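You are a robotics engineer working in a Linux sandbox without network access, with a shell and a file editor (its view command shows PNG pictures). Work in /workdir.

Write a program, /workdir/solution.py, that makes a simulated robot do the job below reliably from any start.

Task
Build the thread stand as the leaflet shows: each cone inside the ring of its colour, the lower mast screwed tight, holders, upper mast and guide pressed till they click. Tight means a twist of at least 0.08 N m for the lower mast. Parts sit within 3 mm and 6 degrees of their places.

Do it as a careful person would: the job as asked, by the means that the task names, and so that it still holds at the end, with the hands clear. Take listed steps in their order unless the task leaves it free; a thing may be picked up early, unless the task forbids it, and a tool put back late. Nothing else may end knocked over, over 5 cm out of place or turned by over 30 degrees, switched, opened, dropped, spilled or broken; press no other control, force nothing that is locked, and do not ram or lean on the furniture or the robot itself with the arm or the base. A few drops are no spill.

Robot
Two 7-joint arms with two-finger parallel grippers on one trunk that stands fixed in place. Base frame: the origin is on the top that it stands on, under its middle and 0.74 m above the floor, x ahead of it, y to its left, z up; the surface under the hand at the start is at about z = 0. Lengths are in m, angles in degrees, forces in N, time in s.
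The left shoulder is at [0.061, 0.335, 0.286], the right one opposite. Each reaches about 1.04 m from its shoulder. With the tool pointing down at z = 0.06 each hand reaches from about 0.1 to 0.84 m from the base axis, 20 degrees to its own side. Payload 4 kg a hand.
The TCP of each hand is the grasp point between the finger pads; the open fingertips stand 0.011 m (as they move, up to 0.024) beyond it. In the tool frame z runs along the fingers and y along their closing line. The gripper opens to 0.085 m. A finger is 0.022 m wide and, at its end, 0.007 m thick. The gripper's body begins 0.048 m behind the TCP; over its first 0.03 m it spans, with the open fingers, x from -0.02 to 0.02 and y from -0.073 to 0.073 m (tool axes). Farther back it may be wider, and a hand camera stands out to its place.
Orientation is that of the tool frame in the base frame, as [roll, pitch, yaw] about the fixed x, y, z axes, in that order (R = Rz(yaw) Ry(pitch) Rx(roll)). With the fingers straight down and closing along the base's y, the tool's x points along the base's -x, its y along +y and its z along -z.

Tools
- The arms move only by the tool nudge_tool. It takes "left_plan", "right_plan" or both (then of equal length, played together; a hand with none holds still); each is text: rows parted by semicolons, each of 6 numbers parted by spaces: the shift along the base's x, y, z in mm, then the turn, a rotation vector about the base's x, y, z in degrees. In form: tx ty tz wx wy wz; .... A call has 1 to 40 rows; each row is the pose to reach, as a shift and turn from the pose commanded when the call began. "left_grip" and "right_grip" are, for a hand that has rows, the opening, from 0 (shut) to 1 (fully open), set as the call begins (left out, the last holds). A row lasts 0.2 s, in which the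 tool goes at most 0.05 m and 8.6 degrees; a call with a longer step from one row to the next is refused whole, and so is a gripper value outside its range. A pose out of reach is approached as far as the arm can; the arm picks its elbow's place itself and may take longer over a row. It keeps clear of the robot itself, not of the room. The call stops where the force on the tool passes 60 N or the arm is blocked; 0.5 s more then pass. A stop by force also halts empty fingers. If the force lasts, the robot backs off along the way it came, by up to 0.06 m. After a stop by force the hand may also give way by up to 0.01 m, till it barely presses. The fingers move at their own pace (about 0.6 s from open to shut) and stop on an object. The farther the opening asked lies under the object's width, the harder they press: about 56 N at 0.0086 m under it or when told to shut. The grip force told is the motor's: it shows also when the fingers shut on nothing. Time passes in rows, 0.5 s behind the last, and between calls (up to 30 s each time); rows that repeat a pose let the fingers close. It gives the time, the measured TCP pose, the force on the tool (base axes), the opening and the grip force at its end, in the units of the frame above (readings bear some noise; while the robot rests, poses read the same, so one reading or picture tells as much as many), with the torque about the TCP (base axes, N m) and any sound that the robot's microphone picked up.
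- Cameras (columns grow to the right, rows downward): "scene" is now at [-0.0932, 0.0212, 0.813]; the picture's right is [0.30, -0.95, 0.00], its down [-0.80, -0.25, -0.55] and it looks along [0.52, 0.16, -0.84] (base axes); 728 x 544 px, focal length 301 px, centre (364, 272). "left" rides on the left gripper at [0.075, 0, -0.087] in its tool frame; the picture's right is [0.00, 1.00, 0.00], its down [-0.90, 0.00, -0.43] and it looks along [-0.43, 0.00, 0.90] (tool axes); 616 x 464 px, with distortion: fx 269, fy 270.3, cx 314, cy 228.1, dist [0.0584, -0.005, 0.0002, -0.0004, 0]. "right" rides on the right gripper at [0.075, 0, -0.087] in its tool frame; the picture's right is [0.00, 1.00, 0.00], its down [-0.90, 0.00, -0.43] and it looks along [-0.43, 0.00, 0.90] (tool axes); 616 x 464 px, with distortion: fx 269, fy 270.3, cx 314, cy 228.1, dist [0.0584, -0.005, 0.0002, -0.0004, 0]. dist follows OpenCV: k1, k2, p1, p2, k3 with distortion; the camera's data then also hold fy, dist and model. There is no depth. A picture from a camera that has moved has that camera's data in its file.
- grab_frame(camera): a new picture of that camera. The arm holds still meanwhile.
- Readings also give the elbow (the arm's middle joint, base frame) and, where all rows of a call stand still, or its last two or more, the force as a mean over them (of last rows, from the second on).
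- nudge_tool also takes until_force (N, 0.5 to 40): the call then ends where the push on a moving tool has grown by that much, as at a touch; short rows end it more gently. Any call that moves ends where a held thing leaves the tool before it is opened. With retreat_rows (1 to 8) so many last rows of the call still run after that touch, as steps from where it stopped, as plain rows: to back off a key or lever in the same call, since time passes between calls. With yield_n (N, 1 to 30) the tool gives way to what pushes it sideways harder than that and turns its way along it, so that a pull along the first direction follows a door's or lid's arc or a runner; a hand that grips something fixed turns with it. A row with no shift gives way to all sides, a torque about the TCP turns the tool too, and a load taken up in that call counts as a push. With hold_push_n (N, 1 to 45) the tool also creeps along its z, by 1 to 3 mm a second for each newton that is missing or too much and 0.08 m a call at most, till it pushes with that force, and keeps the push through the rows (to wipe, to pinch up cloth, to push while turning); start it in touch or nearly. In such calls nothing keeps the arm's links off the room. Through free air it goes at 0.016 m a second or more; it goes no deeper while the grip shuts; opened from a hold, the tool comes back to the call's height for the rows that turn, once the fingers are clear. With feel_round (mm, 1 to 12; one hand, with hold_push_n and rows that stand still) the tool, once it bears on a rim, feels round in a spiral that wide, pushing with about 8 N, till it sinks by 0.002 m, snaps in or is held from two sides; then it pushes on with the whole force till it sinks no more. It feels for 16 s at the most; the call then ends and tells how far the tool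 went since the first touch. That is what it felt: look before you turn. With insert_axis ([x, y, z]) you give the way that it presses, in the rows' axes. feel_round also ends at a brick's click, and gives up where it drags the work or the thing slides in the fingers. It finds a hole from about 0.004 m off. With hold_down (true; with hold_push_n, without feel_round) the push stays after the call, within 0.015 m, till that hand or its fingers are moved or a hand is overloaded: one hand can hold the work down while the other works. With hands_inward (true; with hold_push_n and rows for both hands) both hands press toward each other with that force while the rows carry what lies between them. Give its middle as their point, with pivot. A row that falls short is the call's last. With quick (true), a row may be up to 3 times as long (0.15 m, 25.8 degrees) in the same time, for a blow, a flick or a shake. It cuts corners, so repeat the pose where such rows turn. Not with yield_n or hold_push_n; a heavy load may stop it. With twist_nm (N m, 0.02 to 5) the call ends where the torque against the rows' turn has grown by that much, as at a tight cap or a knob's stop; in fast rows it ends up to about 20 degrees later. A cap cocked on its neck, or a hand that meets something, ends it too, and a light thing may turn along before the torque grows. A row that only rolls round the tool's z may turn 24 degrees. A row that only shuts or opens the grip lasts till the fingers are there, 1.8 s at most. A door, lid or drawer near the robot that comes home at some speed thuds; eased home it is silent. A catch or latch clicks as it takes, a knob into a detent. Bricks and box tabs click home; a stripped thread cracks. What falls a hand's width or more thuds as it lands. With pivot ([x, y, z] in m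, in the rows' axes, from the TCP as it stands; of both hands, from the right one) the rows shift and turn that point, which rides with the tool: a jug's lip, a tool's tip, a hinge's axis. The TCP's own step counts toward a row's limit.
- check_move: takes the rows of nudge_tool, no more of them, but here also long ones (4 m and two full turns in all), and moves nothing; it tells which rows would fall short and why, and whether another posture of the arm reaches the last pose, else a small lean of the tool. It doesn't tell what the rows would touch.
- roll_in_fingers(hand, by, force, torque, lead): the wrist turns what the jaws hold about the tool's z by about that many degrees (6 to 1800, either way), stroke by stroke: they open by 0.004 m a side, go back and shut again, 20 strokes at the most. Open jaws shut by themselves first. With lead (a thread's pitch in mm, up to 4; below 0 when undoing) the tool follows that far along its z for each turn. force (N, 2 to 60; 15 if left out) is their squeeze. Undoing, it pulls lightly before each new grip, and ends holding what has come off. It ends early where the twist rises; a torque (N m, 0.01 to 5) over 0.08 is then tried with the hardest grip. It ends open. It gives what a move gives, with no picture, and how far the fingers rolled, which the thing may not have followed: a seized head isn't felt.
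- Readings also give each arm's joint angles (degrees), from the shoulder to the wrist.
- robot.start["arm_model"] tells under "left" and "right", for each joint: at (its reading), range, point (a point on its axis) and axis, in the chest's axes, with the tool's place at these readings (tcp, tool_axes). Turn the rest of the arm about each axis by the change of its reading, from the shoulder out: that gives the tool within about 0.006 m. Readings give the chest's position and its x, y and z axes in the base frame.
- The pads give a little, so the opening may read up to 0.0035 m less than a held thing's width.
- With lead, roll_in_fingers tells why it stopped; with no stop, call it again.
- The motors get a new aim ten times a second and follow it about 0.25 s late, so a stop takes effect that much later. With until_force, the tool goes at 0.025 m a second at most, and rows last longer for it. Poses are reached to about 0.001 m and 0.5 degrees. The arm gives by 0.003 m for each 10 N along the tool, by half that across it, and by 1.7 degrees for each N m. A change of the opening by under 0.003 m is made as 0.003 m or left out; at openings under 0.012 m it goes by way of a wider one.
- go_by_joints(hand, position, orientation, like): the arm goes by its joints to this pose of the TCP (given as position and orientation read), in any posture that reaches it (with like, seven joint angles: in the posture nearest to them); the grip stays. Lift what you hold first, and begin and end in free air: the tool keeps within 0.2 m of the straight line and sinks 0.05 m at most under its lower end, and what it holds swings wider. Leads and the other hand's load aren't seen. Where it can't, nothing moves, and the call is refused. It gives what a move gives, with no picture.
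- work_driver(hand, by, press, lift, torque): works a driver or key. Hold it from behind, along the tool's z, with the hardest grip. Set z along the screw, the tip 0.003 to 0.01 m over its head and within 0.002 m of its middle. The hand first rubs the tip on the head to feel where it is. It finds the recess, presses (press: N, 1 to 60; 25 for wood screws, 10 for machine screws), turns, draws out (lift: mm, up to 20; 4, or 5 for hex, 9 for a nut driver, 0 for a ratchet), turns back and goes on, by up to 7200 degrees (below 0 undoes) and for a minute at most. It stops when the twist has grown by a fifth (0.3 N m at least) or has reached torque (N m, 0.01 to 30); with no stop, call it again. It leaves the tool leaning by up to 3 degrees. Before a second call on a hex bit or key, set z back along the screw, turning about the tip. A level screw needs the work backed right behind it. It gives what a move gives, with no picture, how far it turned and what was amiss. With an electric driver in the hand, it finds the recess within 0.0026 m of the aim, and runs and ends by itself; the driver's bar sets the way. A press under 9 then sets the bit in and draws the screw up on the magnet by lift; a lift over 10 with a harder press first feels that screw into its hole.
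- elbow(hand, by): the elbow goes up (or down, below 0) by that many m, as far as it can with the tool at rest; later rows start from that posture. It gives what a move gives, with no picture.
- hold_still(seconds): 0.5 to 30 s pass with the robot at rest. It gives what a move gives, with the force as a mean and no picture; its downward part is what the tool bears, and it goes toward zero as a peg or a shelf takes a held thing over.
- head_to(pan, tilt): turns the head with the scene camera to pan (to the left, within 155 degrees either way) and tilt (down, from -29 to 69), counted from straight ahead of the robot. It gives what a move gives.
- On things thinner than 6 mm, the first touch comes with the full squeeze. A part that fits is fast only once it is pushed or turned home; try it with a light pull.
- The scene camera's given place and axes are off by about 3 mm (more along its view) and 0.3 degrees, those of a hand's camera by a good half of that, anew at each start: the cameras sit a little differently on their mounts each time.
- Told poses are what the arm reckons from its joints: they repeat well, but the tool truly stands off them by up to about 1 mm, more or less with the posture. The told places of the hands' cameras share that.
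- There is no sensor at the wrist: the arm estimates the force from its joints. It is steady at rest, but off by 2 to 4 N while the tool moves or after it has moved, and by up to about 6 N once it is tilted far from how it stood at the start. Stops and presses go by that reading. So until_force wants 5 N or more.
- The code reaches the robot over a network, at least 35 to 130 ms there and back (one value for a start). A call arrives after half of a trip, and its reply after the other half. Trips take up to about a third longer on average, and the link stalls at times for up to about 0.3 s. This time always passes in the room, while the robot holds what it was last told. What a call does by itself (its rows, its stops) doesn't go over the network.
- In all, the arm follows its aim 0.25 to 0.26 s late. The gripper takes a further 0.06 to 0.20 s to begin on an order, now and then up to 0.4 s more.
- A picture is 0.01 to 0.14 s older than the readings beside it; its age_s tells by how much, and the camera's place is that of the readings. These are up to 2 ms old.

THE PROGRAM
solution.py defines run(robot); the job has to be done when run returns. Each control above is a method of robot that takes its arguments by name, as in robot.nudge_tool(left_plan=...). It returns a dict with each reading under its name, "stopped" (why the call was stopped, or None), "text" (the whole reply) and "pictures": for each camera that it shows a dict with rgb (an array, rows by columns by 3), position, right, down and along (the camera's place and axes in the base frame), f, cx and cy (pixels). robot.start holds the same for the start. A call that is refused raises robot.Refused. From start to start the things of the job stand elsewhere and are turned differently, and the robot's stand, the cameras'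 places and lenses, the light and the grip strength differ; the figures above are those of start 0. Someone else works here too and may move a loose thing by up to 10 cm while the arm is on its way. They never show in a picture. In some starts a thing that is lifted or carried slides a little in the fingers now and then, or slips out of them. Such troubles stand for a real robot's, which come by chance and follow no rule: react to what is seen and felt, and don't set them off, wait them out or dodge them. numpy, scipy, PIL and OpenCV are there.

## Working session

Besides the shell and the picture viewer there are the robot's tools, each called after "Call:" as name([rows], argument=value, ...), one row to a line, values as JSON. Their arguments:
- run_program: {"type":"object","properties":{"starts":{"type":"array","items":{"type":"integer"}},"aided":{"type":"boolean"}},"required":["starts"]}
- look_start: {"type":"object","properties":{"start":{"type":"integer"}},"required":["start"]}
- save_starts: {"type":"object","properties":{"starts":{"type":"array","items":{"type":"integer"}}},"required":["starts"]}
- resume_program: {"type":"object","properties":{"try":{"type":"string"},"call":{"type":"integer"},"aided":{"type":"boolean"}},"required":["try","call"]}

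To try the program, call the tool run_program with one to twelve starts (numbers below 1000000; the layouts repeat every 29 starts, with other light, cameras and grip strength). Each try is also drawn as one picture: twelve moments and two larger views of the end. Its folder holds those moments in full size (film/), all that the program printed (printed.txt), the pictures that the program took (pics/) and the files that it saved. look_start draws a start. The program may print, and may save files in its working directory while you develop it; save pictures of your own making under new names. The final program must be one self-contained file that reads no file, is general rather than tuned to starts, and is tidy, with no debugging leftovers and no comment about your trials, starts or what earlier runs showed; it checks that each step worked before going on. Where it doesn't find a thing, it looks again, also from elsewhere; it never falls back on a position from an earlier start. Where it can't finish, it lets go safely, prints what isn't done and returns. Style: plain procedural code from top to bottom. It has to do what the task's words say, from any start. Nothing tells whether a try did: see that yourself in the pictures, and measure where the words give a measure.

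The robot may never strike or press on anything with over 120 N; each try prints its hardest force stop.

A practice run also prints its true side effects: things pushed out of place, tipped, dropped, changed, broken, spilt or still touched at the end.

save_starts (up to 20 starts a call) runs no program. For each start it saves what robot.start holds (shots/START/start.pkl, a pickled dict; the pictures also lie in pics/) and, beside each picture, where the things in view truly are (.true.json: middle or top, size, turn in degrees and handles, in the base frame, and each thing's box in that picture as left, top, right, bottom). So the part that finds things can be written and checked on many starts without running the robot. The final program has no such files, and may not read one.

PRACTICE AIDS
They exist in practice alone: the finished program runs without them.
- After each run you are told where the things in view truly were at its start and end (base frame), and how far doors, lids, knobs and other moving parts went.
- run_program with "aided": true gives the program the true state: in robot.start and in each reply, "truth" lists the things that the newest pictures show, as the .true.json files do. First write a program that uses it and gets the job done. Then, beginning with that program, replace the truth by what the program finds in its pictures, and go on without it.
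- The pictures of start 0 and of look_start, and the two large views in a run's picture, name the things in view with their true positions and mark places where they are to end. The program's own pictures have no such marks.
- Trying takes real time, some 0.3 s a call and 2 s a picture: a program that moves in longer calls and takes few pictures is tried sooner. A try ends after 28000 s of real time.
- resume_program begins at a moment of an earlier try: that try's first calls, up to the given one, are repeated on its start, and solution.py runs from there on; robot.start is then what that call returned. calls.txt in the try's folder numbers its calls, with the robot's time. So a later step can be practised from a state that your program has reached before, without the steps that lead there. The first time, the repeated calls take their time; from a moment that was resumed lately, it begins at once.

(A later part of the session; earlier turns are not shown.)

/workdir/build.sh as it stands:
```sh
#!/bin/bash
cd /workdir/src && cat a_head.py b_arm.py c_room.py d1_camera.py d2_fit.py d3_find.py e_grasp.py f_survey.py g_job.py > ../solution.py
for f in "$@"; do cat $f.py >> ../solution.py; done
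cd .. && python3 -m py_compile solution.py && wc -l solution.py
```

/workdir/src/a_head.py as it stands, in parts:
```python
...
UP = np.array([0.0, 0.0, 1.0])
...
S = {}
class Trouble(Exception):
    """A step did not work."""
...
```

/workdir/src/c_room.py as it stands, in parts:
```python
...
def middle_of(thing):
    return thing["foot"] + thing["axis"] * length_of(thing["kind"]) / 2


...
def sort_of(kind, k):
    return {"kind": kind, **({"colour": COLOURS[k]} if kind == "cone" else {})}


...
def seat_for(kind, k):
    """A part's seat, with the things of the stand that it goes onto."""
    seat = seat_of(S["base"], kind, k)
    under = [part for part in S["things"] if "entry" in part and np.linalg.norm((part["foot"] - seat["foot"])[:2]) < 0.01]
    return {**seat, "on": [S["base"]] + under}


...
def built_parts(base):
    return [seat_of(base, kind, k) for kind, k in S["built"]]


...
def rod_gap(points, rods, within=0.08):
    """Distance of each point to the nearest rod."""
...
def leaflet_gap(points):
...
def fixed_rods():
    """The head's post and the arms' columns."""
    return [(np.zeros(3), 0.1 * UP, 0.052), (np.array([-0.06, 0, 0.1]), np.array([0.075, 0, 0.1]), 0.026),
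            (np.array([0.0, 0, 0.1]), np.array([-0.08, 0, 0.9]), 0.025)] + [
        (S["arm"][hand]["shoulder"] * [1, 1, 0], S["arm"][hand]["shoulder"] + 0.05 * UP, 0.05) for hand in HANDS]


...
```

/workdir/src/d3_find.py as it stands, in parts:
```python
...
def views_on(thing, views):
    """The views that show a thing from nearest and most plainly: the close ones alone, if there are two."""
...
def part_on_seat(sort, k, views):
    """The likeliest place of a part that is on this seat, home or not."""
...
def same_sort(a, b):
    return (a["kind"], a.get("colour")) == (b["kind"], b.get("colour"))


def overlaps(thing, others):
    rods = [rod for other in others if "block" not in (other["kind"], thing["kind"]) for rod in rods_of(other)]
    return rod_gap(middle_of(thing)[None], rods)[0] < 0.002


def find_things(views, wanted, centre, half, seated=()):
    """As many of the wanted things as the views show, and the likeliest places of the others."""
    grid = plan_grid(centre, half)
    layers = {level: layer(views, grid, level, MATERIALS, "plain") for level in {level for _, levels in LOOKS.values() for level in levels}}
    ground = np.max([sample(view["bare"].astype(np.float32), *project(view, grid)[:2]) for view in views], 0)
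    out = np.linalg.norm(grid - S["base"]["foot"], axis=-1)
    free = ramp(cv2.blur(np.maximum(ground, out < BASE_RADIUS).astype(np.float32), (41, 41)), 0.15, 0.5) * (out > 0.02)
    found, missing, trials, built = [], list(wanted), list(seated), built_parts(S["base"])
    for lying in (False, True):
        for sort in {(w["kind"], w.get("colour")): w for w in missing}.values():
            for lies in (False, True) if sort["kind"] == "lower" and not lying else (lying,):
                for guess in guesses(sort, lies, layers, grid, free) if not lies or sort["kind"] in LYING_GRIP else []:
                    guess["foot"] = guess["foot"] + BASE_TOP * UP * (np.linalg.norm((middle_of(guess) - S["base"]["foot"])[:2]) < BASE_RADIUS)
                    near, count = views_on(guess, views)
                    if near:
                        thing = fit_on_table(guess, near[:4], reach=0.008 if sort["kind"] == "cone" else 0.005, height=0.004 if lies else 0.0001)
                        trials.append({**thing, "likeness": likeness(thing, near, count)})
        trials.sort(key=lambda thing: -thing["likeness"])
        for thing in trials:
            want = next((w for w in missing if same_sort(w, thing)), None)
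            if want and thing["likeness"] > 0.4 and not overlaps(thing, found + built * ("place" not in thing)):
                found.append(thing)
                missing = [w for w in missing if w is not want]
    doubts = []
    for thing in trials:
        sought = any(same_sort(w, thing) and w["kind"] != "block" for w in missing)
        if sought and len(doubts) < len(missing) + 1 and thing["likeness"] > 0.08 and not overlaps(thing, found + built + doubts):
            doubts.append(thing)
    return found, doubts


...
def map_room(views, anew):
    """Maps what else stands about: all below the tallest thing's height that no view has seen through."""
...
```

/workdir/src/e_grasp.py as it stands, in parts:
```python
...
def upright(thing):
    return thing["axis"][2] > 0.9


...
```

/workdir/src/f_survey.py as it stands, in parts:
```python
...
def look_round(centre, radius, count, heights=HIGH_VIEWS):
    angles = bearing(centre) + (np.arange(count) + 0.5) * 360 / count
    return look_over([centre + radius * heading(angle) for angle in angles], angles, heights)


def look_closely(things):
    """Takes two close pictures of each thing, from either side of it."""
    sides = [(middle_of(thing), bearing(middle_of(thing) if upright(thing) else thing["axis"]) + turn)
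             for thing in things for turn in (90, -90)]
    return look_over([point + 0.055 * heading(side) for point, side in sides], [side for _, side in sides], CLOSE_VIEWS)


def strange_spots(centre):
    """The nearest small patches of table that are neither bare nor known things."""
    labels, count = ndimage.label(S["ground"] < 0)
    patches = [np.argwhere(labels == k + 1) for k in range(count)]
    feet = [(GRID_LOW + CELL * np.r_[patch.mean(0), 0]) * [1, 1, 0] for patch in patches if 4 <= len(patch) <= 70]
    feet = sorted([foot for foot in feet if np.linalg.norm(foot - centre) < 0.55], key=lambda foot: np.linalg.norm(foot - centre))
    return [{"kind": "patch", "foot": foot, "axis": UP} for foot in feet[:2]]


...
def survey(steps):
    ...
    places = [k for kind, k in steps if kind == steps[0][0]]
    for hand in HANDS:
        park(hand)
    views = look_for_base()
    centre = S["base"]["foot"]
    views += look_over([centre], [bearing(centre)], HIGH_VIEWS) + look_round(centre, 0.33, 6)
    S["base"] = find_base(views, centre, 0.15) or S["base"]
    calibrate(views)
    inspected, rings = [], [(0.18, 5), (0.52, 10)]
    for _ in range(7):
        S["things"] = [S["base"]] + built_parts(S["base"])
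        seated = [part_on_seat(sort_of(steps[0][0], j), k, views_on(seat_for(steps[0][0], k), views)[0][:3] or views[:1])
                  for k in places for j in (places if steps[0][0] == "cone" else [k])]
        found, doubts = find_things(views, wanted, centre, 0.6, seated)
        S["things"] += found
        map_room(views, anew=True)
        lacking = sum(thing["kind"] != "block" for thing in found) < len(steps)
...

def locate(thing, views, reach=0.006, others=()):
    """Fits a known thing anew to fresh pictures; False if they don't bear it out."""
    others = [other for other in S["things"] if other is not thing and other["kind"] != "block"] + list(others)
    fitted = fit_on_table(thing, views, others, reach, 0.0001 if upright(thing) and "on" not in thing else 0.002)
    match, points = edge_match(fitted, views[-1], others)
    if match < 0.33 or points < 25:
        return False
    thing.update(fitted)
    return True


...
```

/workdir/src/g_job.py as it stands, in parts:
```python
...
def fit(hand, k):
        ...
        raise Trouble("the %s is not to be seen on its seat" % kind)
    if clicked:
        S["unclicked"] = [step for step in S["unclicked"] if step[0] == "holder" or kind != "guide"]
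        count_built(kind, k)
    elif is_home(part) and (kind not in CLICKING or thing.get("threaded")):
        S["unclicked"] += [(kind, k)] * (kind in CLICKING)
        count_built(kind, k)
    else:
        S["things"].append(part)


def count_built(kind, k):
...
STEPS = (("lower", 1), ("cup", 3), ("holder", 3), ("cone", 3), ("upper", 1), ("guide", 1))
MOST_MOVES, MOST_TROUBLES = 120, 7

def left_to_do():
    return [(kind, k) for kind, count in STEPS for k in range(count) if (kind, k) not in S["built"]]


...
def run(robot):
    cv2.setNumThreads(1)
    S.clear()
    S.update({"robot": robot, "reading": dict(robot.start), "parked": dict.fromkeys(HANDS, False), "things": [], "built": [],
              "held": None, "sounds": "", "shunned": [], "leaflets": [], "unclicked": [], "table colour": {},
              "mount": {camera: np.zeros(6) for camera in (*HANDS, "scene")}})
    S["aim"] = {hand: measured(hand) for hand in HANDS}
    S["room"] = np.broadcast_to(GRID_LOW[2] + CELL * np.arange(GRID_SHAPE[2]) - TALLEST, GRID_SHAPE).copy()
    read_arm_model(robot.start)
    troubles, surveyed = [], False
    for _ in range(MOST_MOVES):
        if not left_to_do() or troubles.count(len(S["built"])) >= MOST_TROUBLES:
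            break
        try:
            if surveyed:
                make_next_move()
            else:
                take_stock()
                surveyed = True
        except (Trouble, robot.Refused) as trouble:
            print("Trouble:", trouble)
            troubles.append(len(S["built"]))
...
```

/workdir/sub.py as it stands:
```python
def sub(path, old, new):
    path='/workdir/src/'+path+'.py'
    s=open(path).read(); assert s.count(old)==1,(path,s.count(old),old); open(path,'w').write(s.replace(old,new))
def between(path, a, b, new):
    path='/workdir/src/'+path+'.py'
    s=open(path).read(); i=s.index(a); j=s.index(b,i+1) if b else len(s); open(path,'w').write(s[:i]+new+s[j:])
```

```bash
cd /workdir; cat sub.py; cat > q.py <<'E'
from sub import *
sub('d3_find','''def find_things(views, wanted, centre, half, seated=()):
    """As many of the wanted things as the views show, and the likeliest places of the others."""''','''def less(wanted, found):
    """The wanted things that are not among those found."""
    missing = list(wanted)
    for thing in found:
        missing.remove(next(sort for sort in missing if same_sort(sort, thing)))
    return missing


def find_things(views, wanted, centre, half, seated=(), known=()):
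    """As many of the wanted things as the views show, and the likeliest places of the others."""''')
sub('d3_find','''    found, missing, trials, built = [], list(wanted), list(seated), built_parts(S["base"])
''','''    found, missing, trials, built = list(known), less(wanted, known), list(seated), built_parts(S["base"])
''')
sub('d3_find','''            want = next((w for w in missing if same_sort(w, thing)), None)
            if want and thing["likeness"] > 0.4 and not overlaps(thing, found + built * ("place" not in thing)):
                found.append(thing)
                missing = [w for w in missing if w is not want]
''','''            if (any(same_sort(w, thing) for w in missing) and thing["likeness"] > (0.5 if "place" in thing else 0.4)
                    and not overlaps(thing, found + built * ("place" not in thing))):
                found.append(thing)
                missing = less(wanted, found)
''')
between('f_survey','    inspected, rings = [], [(0.18, 5), (0.52, 10)]','def locate(thing','''    inspected, known, rings = [], [], [(0.18, 5), (0.52, 10)]
    for rounds_left in range(7, -1, -1):
        S["things"] = [S["base"]] + built_parts(S["base"])
        seated = [part_on_seat(sort_of(steps[0][0], j), k, views_on(seat_for(steps[0][0], k), views)[0][:3] or views[:1])
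                  for k in places for j in (places if steps[0][0] == "cone" else [k])]
        found, doubts = find_things(views, wanted, centre, 0.6, seated, known)
        S["things"] += found
        map_room(views, anew=True)
        lacking = sum(thing["kind"] != "block" for thing in found) < len(steps)
        known = [thing for thing in found if thing["likeness"] > 0.5 and upright(thing) and "place" not in thing]
        unsure = [thing for thing in found + doubts + (strange_spots(centre) if lacking else [])
                  if not any(thing is other for other in known)
                  and all(np.linalg.norm(middle_of(thing) - point) > 0.04 for point in inspected)]
        if unsure and rounds_left:
            inspected += [middle_of(thing) for thing in unsure]
            views += look_closely(unsure)
        elif rings and lacking and rounds_left:
            views += look_round(centre, *rings.pop(0))
        else:
            break


''')
sub('f_survey','''    feet = sorted([foot for foot in feet if np.linalg.norm(foot - centre) < 0.55], key=lambda foot: np.linalg.norm(foot - centre))
''','''    feet = [foot for foot in feet if np.linalg.norm(foot - centre) < 0.55 and leaflet_gap(foot[None])[0] > 0.05
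            and rod_gap(foot[None] + 0.1 * UP, fixed_rods())[0] > 0.08]
    feet.sort(key=lambda foot: np.linalg.norm(foot - centre))
''')
sub('g_job','MOST_MOVES, MOST_TROUBLES = 120, 7','''# For one part: how many moves, and how many of them gone wrong, before it is given up.
MOST_MOVES, MOST_TROUBLES = 30, 7''')
sub('g_job','''    troubles, surveyed = [], False
    for _ in range(MOST_MOVES):
        if not left_to_do() or troubles.count(len(S["built"])) >= MOST_TROUBLES:
            break
        try:''','''    moves, troubles, surveyed = [], [], False
    while left_to_do() and moves.count(len(S["built"])) < MOST_MOVES and troubles.count(len(S["built"])) < MOST_TROUBLES:
        moves.append(len(S["built"]))
        try:''')
sub('g_job','''    else:
        S["things"].append(part)
''','''    elif thing.get("threaded"):
        raise Trouble("the %s does not go home" % kind)
    else:
        S["things"].append(part)
''')
E
python3 q.py; sed -n '/^def survey/,/^def locate_stand/p' src/f_survey.py | head -50; ./build.sh dev_log
```

```text
def sub(path, old, new):
    path='/workdir/src/'+path+'.py'
    s=open(path).read(); assert s.count(old)==1,(path,s.count(old),old); open(path,'w').write(s.replace(old,new))
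def between(path, a, b, new):
    path='/workdir/src/'+path+'.py'
    s=open(path).read(); i=s.index(a); j=s.index(b,i+1) if b else len(s); open(path,'w').write(s[:i]+new+s[j:])
def survey(steps):
    """Finds the base and the loose parts for these steps, and maps what else stands about."""
    wanted = [{"kind": "block"}] + [sort_of(*step) for step in steps]
    places = [k for kind, k in steps if kind == steps[0][0]]
    for hand in HANDS:
        park(hand)
    views = look_for_base()
    centre = S["base"]["foot"]
    views += look_over([centre], [bearing(centre)], HIGH_VIEWS) + look_round(centre, 0.33, 6)
    S["base"] = find_base(views, centre, 0.15) or S["base"]
    calibrate(views)
    inspected, known, rings = [], [], [(0.18, 5), (0.52, 10)]
    for rounds_left in range(7, -1, -1):
        S["things"] = [S["base"]] + built_parts(S["base"])
        seated = [part_on_seat(sort_of(steps[0][0], j), k, views_on(seat_for(steps[0][0], k), views)[0][:3] or views[:1])
                  for k in places for j in (places if steps[0][0] == "cone" else [k])]
        found, doubts = find_things(views, wanted, centre, 0.6, seated, known)
        S["things"] += found
        map_room(views, anew=True)
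        lacking = sum(thing["kind"] != "block" for thing in found) < len(steps)
        known = [thing for thing in found if thing["likeness"] > 0.5 and upright(thing) and "place" not in thing]
        unsure = [thing for thing in found + doubts + (strange_spots(centre) if lacking else [])
                  if not any(thing is other for other in known)
                  and all(np.linalg.norm(middle_of(thing) - point) > 0.04 for point in inspected)]
        if unsure and rounds_left:
            inspected += [middle_of(thing) for thing in unsure]
            views += look_closely(unsure)
        elif rings and lacking and rounds_left:
            views += look_round(centre, *rings.pop(0))
        else:
            break


def locate(thing, views, reach=0.006, others=()):
    """Fits a known thing anew to fresh pictures; False if they don't bear it out."""
    others = [other for other in S["things"] if other is not thing and other["kind"] != "block"] + list(others)
    fitted = fit_on_table(thing, views, others, reach, 0.0001 if upright(thing) and "on" not in thing else 0.002)
    match, points = edge_match(fitted, views[-1], others)
    if match < 0.33 or points < 25:
        return False
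    thing.update(fitted)
    return True


def locate_stand(view, others=()):
2055 solution.py
```

Call:
run_program(starts=[13,14,15,16,17], aided=true)

```text
start 13: the program ran to its end; ended at 894 s after 426 calls; force stops 0; side effects: none; picture: runs/020_start13/film.png
truly, at the start (base frame, m): thread stand base middle [0.214, -0.018, 0.034], turned -62.0 degrees; cone cup middle [0.134, 0.179, 0.006], turned -121.0 degrees; red thread cone middle [0.424, -0.38, 0.05], turned 66.0 degrees; cone cup middle [0.41, 0.102, 0.006], turned -16.0 degrees; blue thread cone middle [0.177, -0.211, 0.05], turned 173.0 degrees; cone cup middle [0.249, 0.351, 0.006], turned -118.0 degrees; yellow thread cone middle [0.282, -0.232, 0.05], turned 89.0 degrees; cone holder middle [0.135, 0.265, 0.02], turned -99.0 degrees; cone holder middle [0.322, 0.193, 0.02], turned 87.0 degrees; cone holder middle [0.401, 0.185, 0.02], turned -20.0 degrees; lower mast middle [0.078, -0.237, 0.01], turned 114.0 degrees; upper mast middle [0.405, -0.135, 0.055], turned -104.0 degrees; thread guide middle [0.372, 0.369, 0.011], turned 4.0 degrees; music box leaflet middle [0.586, 0.315, 0.133], turned 90.0 degrees; thread stand leaflet middle [0.575, -0.133, 0.133], turned -91.0 degrees; peg block middle [0.412, -0.108, 0.011], turned -104.0 degrees
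truly, at the end (base frame, m): thread stand base middle [0.214, -0.018, 0.034], turned -62.0 degrees; cone cup middle [0.216, 0.042, 0.022], turned -131.0 degrees; red thread cone middle [0.162, -0.046, 0.07], turned 145.0 degrees; cone cup middle [0.162, -0.047, 0.022], turned 34.0 degrees; blue thread cone middle [0.265, -0.049, 0.07], turned -178.0 degrees; cone cup middle [0.265, -0.05, 0.022], turned -78.0 degrees; yellow thread cone middle [0.216, 0.042, 0.07], turned 100.0 degrees; cone holder middle [0.265, -0.05, 0.04], turned 60.0 degrees; lower mast middle [0.214, -0.018, 0.066], turned -117.0 degrees; upper mast middle [0.214, -0.018, 0.144], turned -74.0 degrees; thread guide middle [0.201, -0.026, 0.187], turned -61.0 degrees; small yellow t-shirt middle [0.176, -0.69, 0.034], its own corners (two of the hem, then the upper outer ends) [[0.08, -0.725, 0.007], [0.17, -0.731, 0.003], [0.245, -0.761, 0.002], [0.143, -0.595, 0.002]], the middle of its top edge [0.277, -0.653, 0.01], 23% lying open
542 Trouble: something is where the holder was to go
894 The stand is built.

start 14: the program ran to its end; ended at 858 s after 420 calls; force stops 0; side effects: none; picture: runs/020_start14/film.png
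truly, at the start (base frame, m): thread stand base middle [0.306, -0.059, 0.034], turned -90.0 degrees; cone cup middle [0.161, 0.274, 0.006], turned -94.0 degrees; red thread cone middle [0.294, -0.284, 0.05], turned -46.0 degrees; cone cup middle [0.132, -0.003, 0.006], turned -123.0 degrees; blue thread cone middle [0.187, -0.211, 0.05], turned 98.0 degrees; cone cup middle [0.302, 0.117, 0.006], turned -52.0 degrees; yellow thread cone middle [0.18, -0.332, 0.05], turned -41.0 degrees; cone holder middle [0.405, 0.392, 0.02], turned 32.0 degrees; cone holder middle [0.421, 0.234, 0.02], turned -63.0 degrees; cone holder middle [0.083, 0.163, 0.02], turned -110.0 degrees; lower mast middle [0.445, -0.145, 0.01], turned -85.0 degrees; upper mast middle [0.395, -0.292, 0.055], turned -88.0 degrees; thread guide middle [0.279, 0.42, 0.011], turned 48.0 degrees; thread stand leaflet middle [0.59, -0.129, 0.133], turned -90.0 degrees; music box leaflet middle [0.586, 0.315, 0.133], turned 90.0 degrees; peg block middle [0.394, -0.264, 0.011], turned -88.0 degrees
truly, at the end (base frame, m): thread stand base middle [0.306, -0.059, 0.034], turned -90.0 degrees; cone cup middle [0.337, -0.111, 0.022], turned -124.0 degrees; red thread cone middle [0.247, -0.058, 0.07], turned -17.0 degrees; cone cup middle [0.336, -0.008, 0.022], turned -64.0 degrees; blue thread cone middle [0.337, -0.11, 0.07], turned 117.0 degrees; cone cup middle [0.247, -0.059, 0.022], turned -70.0 degrees; yellow thread cone middle [0.335, -0.007, 0.07], turned -171.0 degrees; cone holder middle [0.336, -0.111, 0.04], turned -90.0 degrees; lower mast middle [0.306, -0.059, 0.066], turned -79.0 degrees; upper mast middle [0.306, -0.059, 0.144], turned -51.0 degrees; thread guide middle [0.313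, -0.072, 0.187], turned 28.0 degrees; small yellow t-shirt middle [0.176, -0.69, 0.034], its own corners (two of the hem, then the upper outer ends) [[0.08, -0.725, 0.007], [0.17, -0.731, 0.003], [0.245, -0.761, 0.002], [0.143, -0.595, 0.002]], the middle of its top edge [0.277, -0.653, 0.01], 23% lying open
355 Trouble: the cup is no longer where it was
858 The stand is built.

start 15: the program ran to its end; ended at 652 s after 338 calls; force stops 0; side effects: none; picture: runs/020_start15/film.png
truly, at the start (base frame, m): thread stand base middle [0.401, 0.246, 0.034], turned -135.0 degrees; cone cup middle [0.174, 0.251, 0.006], turned 175.0 degrees; red thread cone middle [0.223, 0.134, 0.05], turned -157.0 degrees; cone cup middle [0.518, 0.366, 0.006], turned -129.0 degrees; blue thread cone middle [0.09, 0.114, 0.05], turned -125.0 degrees; cone cup middle [0.601, 0.276, 0.006], turned -128.0 degrees; yellow thread cone middle [0.169, 0.052, 0.05], turned -156.0 degrees; cone holder middle [0.432, 0.507, 0.02], turned 38.0 degrees; cone holder middle [0.619, 0.406, 0.02], turned -149.0 degrees; cone holder middle [0.641, 0.476, 0.02], turned -57.0 degrees; lower mast middle [0.433, 0.102, 0.01], turned 130.0 degrees; upper mast middle [0.314, 0.039, 0.055], turned -135.0 degrees; thread guide middle [0.611, 0.61, 0.011], turned -26.0 degrees; thread stand leaflet middle [0.535, -0.031, 0.133], turned -139.0 degrees; peg block middle [0.334, 0.059, 0.011], turned -135.0 degrees; main shaft middle [0.288, -0.317, 0.06], turned 45.0 degrees
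truly, at the end (base frame, m): thread stand base middle [0.401, 0.246, 0.034], turned -135.0 degrees; cone cup middle [0.386, 0.189, 0.022], turned -165.0 degrees; red thread cone middle [0.359, 0.288, 0.07], turned -117.0 degrees; cone cup middle [0.358, 0.288, 0.022], turned -149.0 degrees; blue thread cone middle [0.385, 0.19, 0.07], turned -155.0 degrees; cone cup middle [0.459, 0.262, 0.022], turned 102.0 degrees; yellow thread cone middle [0.459, 0.261, 0.07], turned -97.0 degrees; cone holder middle [0.459, 0.262, 0.04], turned 171.0 degrees; lower mast middle [0.401, 0.246, 0.066], turned -57.0 degrees; upper mast middle [0.401, 0.246, 0.144], turned -94.0 degrees; thread guide middle [0.397, 0.232, 0.187], turned -14.0 degrees; flybar middle [0.112, -0.496, 0.009], turned 45.0 degrees; building stand middle [0.166, -0.576, 0.01], turned 45.0 degrees
652 The stand is built.

start 16: the program ran to its end; ended at 725 s after 370 calls; force stops 0; side effects: none; picture: runs/020_start16/film.png
truly, at the start (base frame, m): thread stand base middle [0.328, -0.141, 0.034], turned -88.0 degrees; cone cup middle [0.128, -0.023, 0.006], turned -118.0 degrees; red thread cone middle [0.395, -0.501, 0.05], turned -147.0 degrees; cone cup middle [0.256, 0.027, 0.006], turned -73.0 degrees; blue thread cone middle [0.213, -0.403, 0.05], turned -14.0 degrees; cone cup middle [0.432, 0.023, 0.006], turned 61.0 degrees; yellow thread cone middle [0.297, -0.471, 0.05], turned -59.0 degrees; cone holder middle [0.3, 0.239, 0.02], turned -139.0 degrees; cone holder middle [0.262, 0.111, 0.02], turned -118.0 degrees; cone holder middle [0.08, 0.061, 0.02], turned 45.0 degrees; lower mast middle [0.225, -0.301, 0.01], turned 132.0 degrees; upper mast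 middle [0.325, -0.395, 0.055], turned -96.0 degrees; thread guide middle [0.185, 0.233, 0.011], turned -104.0 degrees; thread stand leaflet middle [0.581, -0.261, 0.133], turned -97.0 degrees; music box leaflet middle [0.586, 0.215, 0.133], turned 90.0 degrees; peg block middle [0.328, -0.367, 0.011], turned -96.0 degrees
truly, at the end (base frame, m): thread stand base middle [0.328, -0.141, 0.034], turned -88.0 degrees; cone cup middle [0.357, -0.088, 0.022], turned -88.0 degrees; red thread cone middle [0.269, -0.144, 0.07], turned -77.0 degrees; cone cup middle [0.269, -0.143, 0.022], turned -92.0 degrees; blue thread cone middle [0.36, -0.191, 0.07], turned 25.0 degrees; cone cup middle [0.359, -0.192, 0.022], turned 91.0 degrees; yellow thread cone middle [0.356, -0.088, 0.07], turned 41.0 degrees; lower mast middle [0.328, -0.141, 0.066], turned 49.0 degrees; upper mast middle [0.328, -0.141, 0.144], turned -46.0 degrees; thread guide middle [0.313, -0.142, 0.187], turned -88.0 degrees; small yellow t-shirt middle [0.176, -0.79, 0.034], its own corners (two of the hem, then the upper outer ends) [[0.08, -0.825, 0.007], [0.17, -0.831, 0.003], [0.245, -0.861, 0.002], [0.143, -0.695, 0.002]], the middle of its top edge [0.277, -0.753, 0.01], 23% lying open
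725 The stand is built.

start 17: the program ran to its end; ended at 1056 s after 543 calls; force stops 0; side effects: none; picture: runs/020_start17/film.png
truly, at the start (base frame, m): thread stand base middle [0.211, 0.0, 0.034], turned -94.0 degrees; cone cup middle [0.068, 0.184, 0.006], turned -35.0 degrees; red thread cone middle [0.218, -0.191, 0.05], turned 70.0 degrees; cone cup middle [0.273, 0.178, 0.006], turned -88.0 degrees; blue thread cone middle [0.285, -0.297, 0.05], turned -102.0 degrees; cone cup middle [0.375, 0.366, 0.006], turned -26.0 degrees; yellow thread cone middle [0.013, -0.143, 0.05], turned 28.0 degrees; cone holder middle [0.275, 0.253, 0.02], turned 91.0 degrees; cone holder middle [0.358, 0.261, 0.02], turned 110.0 degrees; cone holder middle [0.182, 0.224, 0.02], turned 152.0 degrees; lower mast middle [0.371, -0.321, 0.01], turned -165.0 degrees; upper mast middle [0.378, -0.139, 0.055], turned -102.0 degrees; thread guide middle [0.233, 0.424, 0.011], turned 146.0 degrees; music box leaflet middle [0.536, 0.365, 0.133], turned 90.0 degrees; thread stand leaflet middle [0.553, -0.08, 0.133], turned -86.0 degrees; peg block middle [0.384, -0.112, 0.011], turned -102.0 degrees
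truly, at the end (base frame, m): thread stand base middle [0.21, 0.001, 0.034], turned -94.0 degrees; cone cup middle [0.15, 0.006, 0.022], turned -26.0 degrees; red thread cone middle [0.15, 0.006, 0.07], turned 110.0 degrees; cone cup middle [0.236, -0.053, 0.022], turned -111.0 degrees; blue thread cone middle [0.236, -0.053, 0.07], turned -104.0 degrees; cone cup middle [0.244, 0.05, 0.022], turned -172.0 degrees; yellow thread cone middle [0.243, 0.049, 0.07], turned -42.0 degrees; cone holder middle [0.235, -0.053, 0.04], turned 150.0 degrees; lower mast middle [0.21, 0.001, 0.066], turned -151.0 degrees; upper mast middle [0.21, 0.001, 0.144], turned -60.0 degrees; thread guide middle [0.217, 0.014, 0.187], turned 149.0 degrees; small yellow t-shirt middle [0.126, -0.64, 0.034], its own corners (two of the hem, then the upper outer ends) [[0.03, -0.675, 0.007], [0.12, -0.681, 0.003], [0.195, -0.711, 0.002], [0.093, -0.545, 0.002]], the middle of its top edge [0.227, -0.603, 0.01], 23% lying open
298 Trouble: the cone is no longer where it was
1056 The stand is built.
```

Call:
run_program(starts=[18,19,20,21,22], aided=true)

```text
start 18: the program ran to its end; ended at 1442 s after 696 calls; force stops 0; side effects: none; picture: runs/021_start18/film.png
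truly, at the start (base frame, m): thread stand base middle [0.219, 0.048, 0.034], turned -89.0 degrees; cone cup middle [0.054, 0.181, 0.006], turned -120.0 degrees; red thread cone middle [0.157, -0.331, 0.05], turned -35.0 degrees; cone cup middle [0.152, 0.251, 0.006], turned 129.0 degrees; blue thread cone middle [0.008, -0.103, 0.05], turned 79.0 degrees; cone cup middle [-0.051, 0.179, 0.006], turned 44.0 degrees; yellow thread cone middle [0.126, -0.177, 0.05], turned 33.0 degrees; cone holder middle [0.173, 0.375, 0.02], turned -62.0 degrees; cone holder middle [0.259, 0.384, 0.02], turned -156.0 degrees; cone holder middle [0.238, 0.225, 0.02], turned 122.0 degrees; lower mast middle [0.227, -0.25, 0.01], turned 111.0 degrees; upper mast middle [0.251, -0.17, 0.055], turned -99.0 degrees; thread guide middle [0.255, 0.513, 0.011], turned 153.0 degrees; thread stand leaflet middle [0.497, -0.098, 0.133], turned -87.0 degrees; music box leaflet middle [0.486, 0.415, 0.133], turned 90.0 degrees; peg block middle [0.255, -0.142, 0.011], turned -99.0 degrees
truly, at the end (base frame, m): thread stand base middle [0.219, 0.048, 0.034], turned -89.0 degrees; cone cup middle [0.158, 0.048, 0.022], turned 121.0 degrees; red thread cone middle [0.159, 0.047, 0.07], turned 12.0 degrees; cone cup middle [0.249, -0.003, 0.022], turned 109.0 degrees; blue thread cone middle [0.248, -0.003, 0.07], turned -81.0 degrees; cone cup middle [0.248, 0.1, 0.022], turned 163.0 degrees; yellow thread cone middle [0.249, 0.101, 0.07], turned -7.0 degrees; cone holder middle [0.249, -0.003, 0.04], turned 160.0 degrees; lower mast middle [0.219, 0.048, 0.066], turned 140.0 degrees; upper mast middle [0.219, 0.048, 0.144], turned -68.0 degrees; thread guide middle [0.226, 0.035, 0.187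], turned 30.0 degrees; small yellow t-shirt middle [0.076, -0.59, 0.034], its own corners (two of the hem, then the upper outer ends) [[-0.02, -0.625, 0.007], [0.07, -0.631, 0.003], [0.145, -0.661, 0.002], [0.043, -0.495, 0.002]], the middle of its top edge [0.177, -0.553, 0.01], 23% lying open
287 Trouble: the right hand finds no way to carry the lower
287 Trouble: the right hand finds no way to carry the lower
287 Trouble: the right hand finds no way to carry the lower
1442 The stand is built.

start 19: the program ran to its end; ended at 735 s after 357 calls; force stops 0; side effects: none; picture: runs/021_start19/film.png
truly, at the start (base frame, m): thread stand base middle [0.35, 0.1, 0.034], turned 180.0 degrees; cone cup middle [0.703, 0.211, 0.006], turned 26.0 degrees; red thread cone middle [0.165, 0.296, 0.05], turned 129.0 degrees; cone cup middle [0.533, 0.306, 0.006], turned 147.0 degrees; blue thread cone middle [0.153, 0.143, 0.05], turned 137.0 degrees; cone cup middle [0.514, 0.013, 0.006], turned -92.0 degrees; yellow thread cone middle [0.032, 0.147, 0.05], turned 71.0 degrees; cone holder middle [0.623, 0.204, 0.02], turned -168.0 degrees; cone holder middle [0.667, 0.084, 0.02], turned 171.0 degrees; cone holder middle [0.502, 0.179, 0.02], turned 117.0 degrees; lower mast middle [0.274, 0.242, 0.01], turned 43.0 degrees; upper mast middle [0.134, 0.005, 0.055], turned -162.0 degrees; thread guide middle [0.827, 0.103, 0.011], turned -73.0 degrees; thread stand leaflet middle [0.259, -0.166, 0.133], turned -177.0 degrees; peg block middle [0.161, 0.014, 0.011], turned -162.0 degrees; music box leaflet middle [0.715, -0.187, 0.133], turned 0.0 degrees
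truly, at the end (base frame, m): thread stand base middle [0.35, 0.1, 0.034], turned -180.0 degrees; cone cup middle [0.402, 0.07, 0.022], turned -34.0 degrees; red thread cone middle [0.349, 0.161, 0.07], turned 171.0 degrees; cone cup middle [0.349, 0.161, 0.022], turned 87.0 degrees; blue thread cone middle [0.298, 0.071, 0.07], turned 117.0 degrees; cone cup middle [0.298, 0.07, 0.022], turned -72.0 degrees; yellow thread cone middle [0.402, 0.071, 0.07], turned 60.0 degrees; cone holder middle [0.402, 0.07, 0.04], turned 131.0 degrees; lower mast middle [0.35, 0.1, 0.066], turned -129.0 degrees; upper mast middle [0.35, 0.1, 0.144], turned -161.0 degrees; thread guide middle [0.337, 0.092, 0.187], turned -59.0 degrees; receiver middle [-0.108, -0.355, 0.009], turned 0.0 degrees; motor middle [-0.165, -0.36, 0.018], turned 0.0 degrees
734 The stand is built.

start 20: the program ran to its end; ended at 836 s after 419 calls; force stops 0; side effects: none; picture: runs/021_start20/film.png
truly, at the start (base frame, m): thread stand base middle [0.4, 0.15, 0.034], turned 180.0 degrees; cone cup middle [0.583, 0.265, 0.006], turned -170.0 degrees; red thread cone middle [0.234, 0.411, 0.05], turned -81.0 degrees; cone cup middle [0.573, 0.113, 0.006], turned -134.0 degrees; blue thread cone middle [0.11, 0.014, 0.05], turned -42.0 degrees; cone cup middle [0.571, 0.015, 0.006], turned -12.0 degrees; yellow thread cone middle [0.211, -0.024, 0.05], turned 13.0 degrees; cone holder middle [0.657, 0.137, 0.02], turned -29.0 degrees; cone holder middle [0.738, 0.301, 0.02], turned 7.0 degrees; cone holder middle [0.676, 0.048, 0.02], turned 137.0 degrees; lower mast middle [0.209, 0.166, 0.017], turned -157.0 degrees; upper mast middle [0.168, 0.109, 0.055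], turned -164.0 degrees; thread guide middle [0.805, 0.143, 0.011], turned -122.0 degrees; thread stand leaflet middle [0.3, -0.173, 0.133], turned 179.0 degrees; peg block middle [0.195, 0.116, 0.011], turned -164.0 degrees; new comb middle [0.405, -0.324, 0.016], turned 0.0 degrees
truly, at the end (base frame, m): thread stand base middle [0.4, 0.15, 0.034], turned -180.0 degrees; cone cup middle [0.4, 0.211, 0.022], turned 140.0 degrees; red thread cone middle [0.401, 0.21, 0.07], turned 180.0 degrees; cone cup middle [0.348, 0.12, 0.022], turned -174.0 degrees; blue thread cone middle [0.348, 0.121, 0.07], turned 78.0 degrees; cone cup middle [0.452, 0.121, 0.022], turned -42.0 degrees; yellow thread cone middle [0.453, 0.12, 0.07], turned 53.0 degrees; cone holder middle [0.452, 0.12, 0.04], turned 0.0 degrees; lower mast middle [0.4, 0.15, 0.066], turned 95.0 degrees; upper mast middle [0.4, 0.15, 0.144], turned -134.0 degrees; thread guide middle [0.387, 0.143, 0.187], turned -59.0 degrees; motor middle [-0.115, -0.31, 0.018], turned 0.0 degrees; receiver middle [-0.058, -0.305, 0.009], turned 0.0 degrees
128 Trouble: the lower is no longer where it was
836 The stand is built.

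start 21: the program ran to its end; ended at 666 s after 356 calls; force stops 0; side effects: none; picture: runs/021_start21/film.png
truly, at the start (base frame, m): thread stand base middle [0.4, 0.15, 0.034], turned 180.0 degrees; cone cup middle [0.736, 0.172, 0.006], turned -123.0 degrees; red thread cone middle [0.088, 0.079, 0.05], turned 133.0 degrees; cone cup middle [0.575, 0.119, 0.006], turned 12.0 degrees; blue thread cone middle [0.251, 0.339, 0.05], turned -30.0 degrees; cone cup middle [0.58, 0.379, 0.006], turned 31.0 degrees; yellow thread cone middle [0.206, 0.187, 0.05], turned 129.0 degrees; cone holder middle [0.581, 0.201, 0.02], turned 40.0 degrees; cone holder middle [0.647, 0.172, 0.02], turned -89.0 degrees; cone holder middle [0.735, 0.076, 0.02], turned -113.0 degrees; lower mast middle [0.567, 0.05, 0.01], turned 22.0 degrees; upper mast middle [0.194, 0.031, 0.055], turned 176.0 degrees; thread guide middle [0.859, 0.221, 0.011], turned 82.0 degrees; thread stand leaflet middle [0.296, -0.16, 0.133], turned -176.0 degrees; peg block middle [0.222, 0.03, 0.011], turned 176.0 degrees; new comb middle [0.405, -0.324, 0.016], turned 0.0 degrees
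truly, at the end (base frame, m): thread stand base middle [0.4, 0.15, 0.034], turned -180.0 degrees; cone cup middle [0.347, 0.12, 0.022], turned -81.0 degrees; red thread cone middle [0.399, 0.211, 0.07], turned 112.0 degrees; cone cup middle [0.452, 0.12, 0.022], turned -27.0 degrees; blue thread cone middle [0.347, 0.12, 0.07], turned -41.0 degrees; cone cup middle [0.399, 0.21, 0.022], turned -38.0 degrees; yellow thread cone middle [0.453, 0.121, 0.07], turned 70.0 degrees; cone holder middle [0.452, 0.12, 0.04], turned -120.0 degrees; lower mast middle [0.4, 0.15, 0.066], turned -122.0 degrees; upper mast middle [0.4, 0.15, 0.144], turned 156.0 degrees; thread guide middle [0.413, 0.143, 0.187], turned 60.0 degrees; motor middle [-0.115, -0.31, 0.018], turned 0.0 degrees; receiver middle [-0.058, -0.305, 0.009], turned 0.0 degrees
666 The stand is built.

start 22: the program ran to its end; ended at 2065 s after 972 calls; force stops 0; side effects: ts low on the floor; picture: runs/021_start22/film.png
truly, at the start (base frame, m): thread stand base middle [0.397, 0.194, 0.034], turned -180.0 degrees; cone cup middle [0.566, 0.232, 0.006], turned -177.0 degrees; red thread cone middle [0.008, 0.169, 0.051], turned -160.0 degrees; cone cup middle [0.587, 0.085, 0.006], turned -172.0 degrees; blue thread cone middle [0.219, 0.216, 0.05], turned 43.0 degrees; cone cup middle [0.722, 0.185, 0.006], turned 82.0 degrees; yellow thread cone middle [0.09, 0.224, 0.05], turned 2.0 degrees; cone holder middle [0.667, 0.084, 0.02], turned -77.0 degrees; cone holder middle [0.683, 0.014, 0.02], turned 68.0 degrees; cone holder middle [0.511, 0.425, 0.02], turned -156.0 degrees; lower mast middle [0.338, 0.066, 0.01], turned -71.0 degrees; upper mast middle [0.188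, 0.065, 0.055], turned -159.0 degrees; thread guide middle [0.843, 0.155, 0.011], turned -171.0 degrees; thread stand leaflet middle [0.286, -0.103, 0.133], turned 178.0 degrees; peg block middle [0.214, 0.075, 0.011], turned -159.0 degrees; new comb middle [0.405, -0.324, 0.016], turned 0.0 degrees
truly, at the end (base frame, m): thread stand base middle [0.397, 0.194, 0.034], turned -180.0 degrees; cone cup middle [0.566, 0.232, 0.006], turned -177.0 degrees; red thread cone middle [0.008, 0.169, 0.051], turned -160.0 degrees; cone cup middle [0.587, 0.085, 0.006], turned -172.0 degrees; blue thread cone middle [0.219, 0.276, 0.05], turned 43.0 degrees; cone cup middle [0.722, 0.185, 0.006], turned 82.0 degrees; yellow thread cone middle [0.09, 0.224, 0.05], turned 2.0 degrees; cone holder middle [0.667, 0.084, 0.02], turned -77.0 degrees; cone holder middle [0.683, 0.014, 0.02], turned 68.0 degrees; cone holder middle [0.511, 0.425, 0.02], turned -156.0 degrees; upper mast middle [0.188, 0.065, 0.055], turned -159.0 degrees; thread guide middle [0.843, 0.155, 0.011], turned -171.0 degrees; motor middle [-0.115, -0.31, 0.018], turned 0.0 degrees; receiver middle [-0.058, -0.305, 0.009], turned 0.0 degrees
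129 Trouble: the lower is no longer where it was
419 Trouble: no lower is to be seen
728 Trouble: no lower is to be seen
1040 Trouble: no lower is to be seen
1360 Trouble: no lower is to be seen
1735 Trouble: no lower is to be seen
2046 Trouble: no lower is to be seen
2065 Not done: [('lower', 0), ('cup', 0), ('cup', 1), ('cup', 2), ('holder', 0), ('holder', 1), ('holder', 2), ('cone', 0), ('cone', 1), ('cone', 2), ('upper', 0), ('guide', 0)]
```

```bash
cd /workdir; head -12 runs/021_start22/log.txt | cut -c1-250; echo; head -40 runs/021_start18/log.txt | cut -c1-220; echo; head -8 runs/021_start20/log.txt | cut -c1-220; sed -n 1,60p runs/021_start22/calls.txt | tr '\n' ';' | cut -c1-1500
```

```text
  87 #46   close looks [('lower', 0.53, '[293 48 10]'), ('holder', 0.5, '[512 425 -0]')] 4
  87 #46 SURVEY cpu 19 MB 478 13 of 13 leaflets 2 [('cone', 0.5, '[90 224 0]', ''), ('lower', 0.54, '[293 46 15]', 'lying')]
  87 #46 PLAN lower 0 left [345 67 28](22 35 0) [420 540 0] 
  98 #50   locate lower True 0.44 d[3.6 3.8 -0.6] e[5.2 -0.1 0.8] tilt 94/93
 100 #52   locate lower True 0.45 d[-0.6 -0.6 -0.6] e[4.4 0.0 0.8] tilt 93/93
 106 #56   hold 0.36 w14.8 F54 d[0.0 0.0] 0.0 e[4.2 1.7 1.4] tilt 93/93
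 113 #59   hold 0.39 w14.8 F52 d[-3.4 2.1] 0.0 e[1.3 -0.4 0.6]
 119 #63    * nudge_tool None thud, thud 
 121 #64   locate lower False 0.07 d[0.0 0.0 0.0] e[18.2 -386.6 777.4] tilt 0/92
 121 #64 PLAN lower 0 left [420 539 84](30 0 0) seat 
 129 #69   locate lower False 0.06 d[0.0 0.0 0.0] e[18.2 -388.6 779.4] tilt 0/93
 129 #69 PRINT Trouble: the lower is no longer where it was

  18 #7 REFUSED go_by_joints it found no way there; nothing moved
  64 #36   SEATED lower 0 0.06 h-2.8 t0 True truth e[-7.4 298.5 55.6] tilt 0/93
 125 #59   close looks [('lower', 0.53, '[275 -238 9]'), ('holder', 0.23, '[400 592 -0]'), ('holder', 0.19, '[693 34 22]'), ('patch', 0, '[680 51 0]')] 6
 125 #59   SEATED lower 0 0.06 h-2.8 t0 True truth e[-7.4 298.5 55.6] tilt 0/93
 165 #78   SEATED lower 0 0.06 h-2.8 t0 True truth e[-7.4 298.5 55.6] tilt 0/93
 233 #120 SURVEY cpu 53 MB 770 13 of 13 leaflets 2 [('lower', 0.6, '[276 -239 12]', 'lying')]
 233 #120 PLAN lower 0 right [206 -255 28](13 20 0) [330 -119 12]lying cpu 3
 251 #124   locate lower True 0.50 d[0.5 -0.1 -0.1] e[0.7 2.0 0.1] tilt 93/93
 253 #126   locate lower True 0.37 d[0.1 0.2 -0.1] e[0.8 2.0 -0.3] tilt 93/93
 259 #130   hold 0.18 w14.7 F46 d[0.0 0.0] 0.0 e[1.3 -0.3 0.5] tilt 93/93
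 263 #133   hold 0.21 w14.7 F46 d[0.0 0.0] 0.0 e[-0.3 -1.2 0.3] tilt 93/92
 272 #138   locate lower True 0.57 d[1.7 1.4 0.4] e[0.3 0.1 -1.0] tilt 94/93
 272 #138 PLAN lower 0 right [331 -61 28](91 35 0) [330 -70 0] 
 279 #142   locate lower True 0.48 d[0.5 0.9 -0.2] e[2.8 0.9 -1.9] tilt 95/93
 281 #144   locate lower True 0.41 d[-0.1 -0.8 -0.3] e[2.9 0.1 -2.9] tilt 96/93
 287 #148   hold 0.31 w14.7 F42 d[0.0 0.0] 0.0 e[-0.4 0.6 -2.6] tilt 96/94
 287 #148 PRINT Trouble: the right hand finds no way to carry the lower
 287 #148 PRINT Trouble: the right hand finds no way to carry the lower
 287 #148 PRINT Trouble: the right hand finds no way to carry the lower
 292 #151   hold 0.21 w14.7 F42 d[0.0 0.0] 0.0 e[-1.0 3.5 1.1] tilt 0/2
 302 #156   locate lower True 0.69 d[1.2 -0.7 0.0] e[0.0 1.4 -0.6]
 360 #186   SEATED lower 0 0.06 h-3.0 t0 True truth e[-102.5 -560.6 15.3]
 419 #204   close looks [('lower', 0.28, '[401 108 12]'), ('lower', 0.25, '[23 298 -0]'), ('patch', 0, '[680 50 0]')] 4
 456 #223   close looks [('lower', 0.33, '[576 194 8]'), ('lower', 0.31, '[418 -331 5]')] 4
 484 #239   close looks [('lower', 0.27, '[685 284 0]'), ('patch', 0, '[472 -430 0]')] 4
 553 #274   close looks [('lower', 0.33, '[399 -68 13]'), ('lower', 0.28, '[379 103 7]')] 4
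 616 #312 SURVEY cpu 66 MB 937 13 of 13 leaflets 2 []
 616 #312 PLAN lower 0 left [322 610 84](90 0 0) seat 
 630 #316   locate lower True 0.65 d[-1.4 -1.2 0.0] e[-1.0 -0.2 -0.6]
 632 #318   locate lower True 0.63 d[-0.0 -0.6 0.0] e[-1.0 -0.9 -0.6]
 638 #322   hold 0.50 w14.7 F38 d[0.0 0.0] 0.0 e[0.1 -1.4 -0.0]
 644 #325   hold 0.44 w14.7 F37 d[0.0 0.0] 0.0 e[-0.3 0.4 -0.5]
 644 #325   stand True 0.73 d[-1.5 -0.4] -0.0 e[-1.0 0.1] y-1
 649 #327   sink 4.8 off [0.4 0.8] lean 0.1
 649 #328    * roll_in_fingers None  480.0
 682 #329    * roll_in_fingers None  480.0
 727 #330    * roll_in_fingers the twist at the wrist rose to the torque asked for  441.0
 772 #333   stand True 0.92 d[-0.6 -0.0] -0.0 e[-1.6 0.0] y-1
 772 #333   SEATED lower 0 0.53 h2.2 t0 True truth e[-1.6 0.0 -0.4]
 772 #333 PLAN cup 0 right [56 181 21](150 0 0) seat 

  98 #44   close looks [('lower', 0.5, '[181 207 10]')] 2
  98 #44 SURVEY cpu 17 MB 462 13 of 13 leaflets 2 [('lower', 0.46, '[182 209 14]', 'lying')]
  98 #44 PLAN lower 0 left [215 162 29](-56 45 -8) [480 350 0] 
 124 #52   locate lower True 0.42 d[-3.1 -4.5 -0.6] e[1.7 0.0 -5.8] tilt 92/84
 126 #54   locate lower False 0.29 d[0.0 0.0 0.0] e[1.7 0.0 -5.8] tilt 92/84
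 128 #55 PRINT Trouble: the lower is no longer where it was
 130 #57 REFUSED go_by_joints it found no way there; nothing moved
 228 #101   close looks [('lower', 0.47, '[181 207 10]')] 2
1 0.1 s check_move;2 2.0 s nudge_tool;3 8.9 s go_by_joints;4 9.1 s check_move;5 10.3 s nudge_tool;6 18.4 s go_by_joints;7 18.6 s grab_frame;8 26.8 s go_by_joints;9 27.0 s check_move;10 29.2 s nudge_tool;11 29.3 s grab_frame;12 29.7 s check_move;13 32.1 s nudge_tool;14 32.3 s grab_frame;15 32.5 s check_move;16 33.5 s nudge_tool;17 41.2 s go_by_joints;18 45.6 s go_by_joints;19 45.8 s check_move;20 49.1 s nudge_tool;21 49.3 s grab_frame;22 49.5 s check_move;23 52.1 s nudge_tool;24 52.3 s grab_frame;25 52.5 s check_move;26 54.9 s nudge_tool;27 55.1 s grab_frame;28 55.3 s check_move;29 57.8 s nudge_tool;30 57.9 s grab_frame;31 60.4 s elbow;32 60.5 s check_move;33 64.5 s nudge_tool;34 64.7 s grab_frame;35 75.7 s check_move;36 80.1 s nudge_tool;37 80.2 s grab_frame;38 80.5 s check_move;39 81.9 s nudge_tool;40 82.0 s grab_frame;41 82.3 s check_move;42 84.8 s nudge_tool;43 85.0 s grab_frame;44 85.2 s check_move;45 86.6 s nudge_tool;46 86.7 s grab_frame;47 94.5 s check_move;48 97.7 s nudge_tool;49 97.8 s grab_frame;50 98.1 s grab_frame;51 100.0 s nudge_tool;52 100.1 s grab_frame;53 102.3 s nudge_tool;54 104.2 s nudge_tool;55 106.0 s nudge_tool;56 106.2 s grab_frame;57 106.4 s check_move;58 112.7 s nudge_tool;59 112.8 s grab_frame;60 115.0 s nudge_tool;
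```

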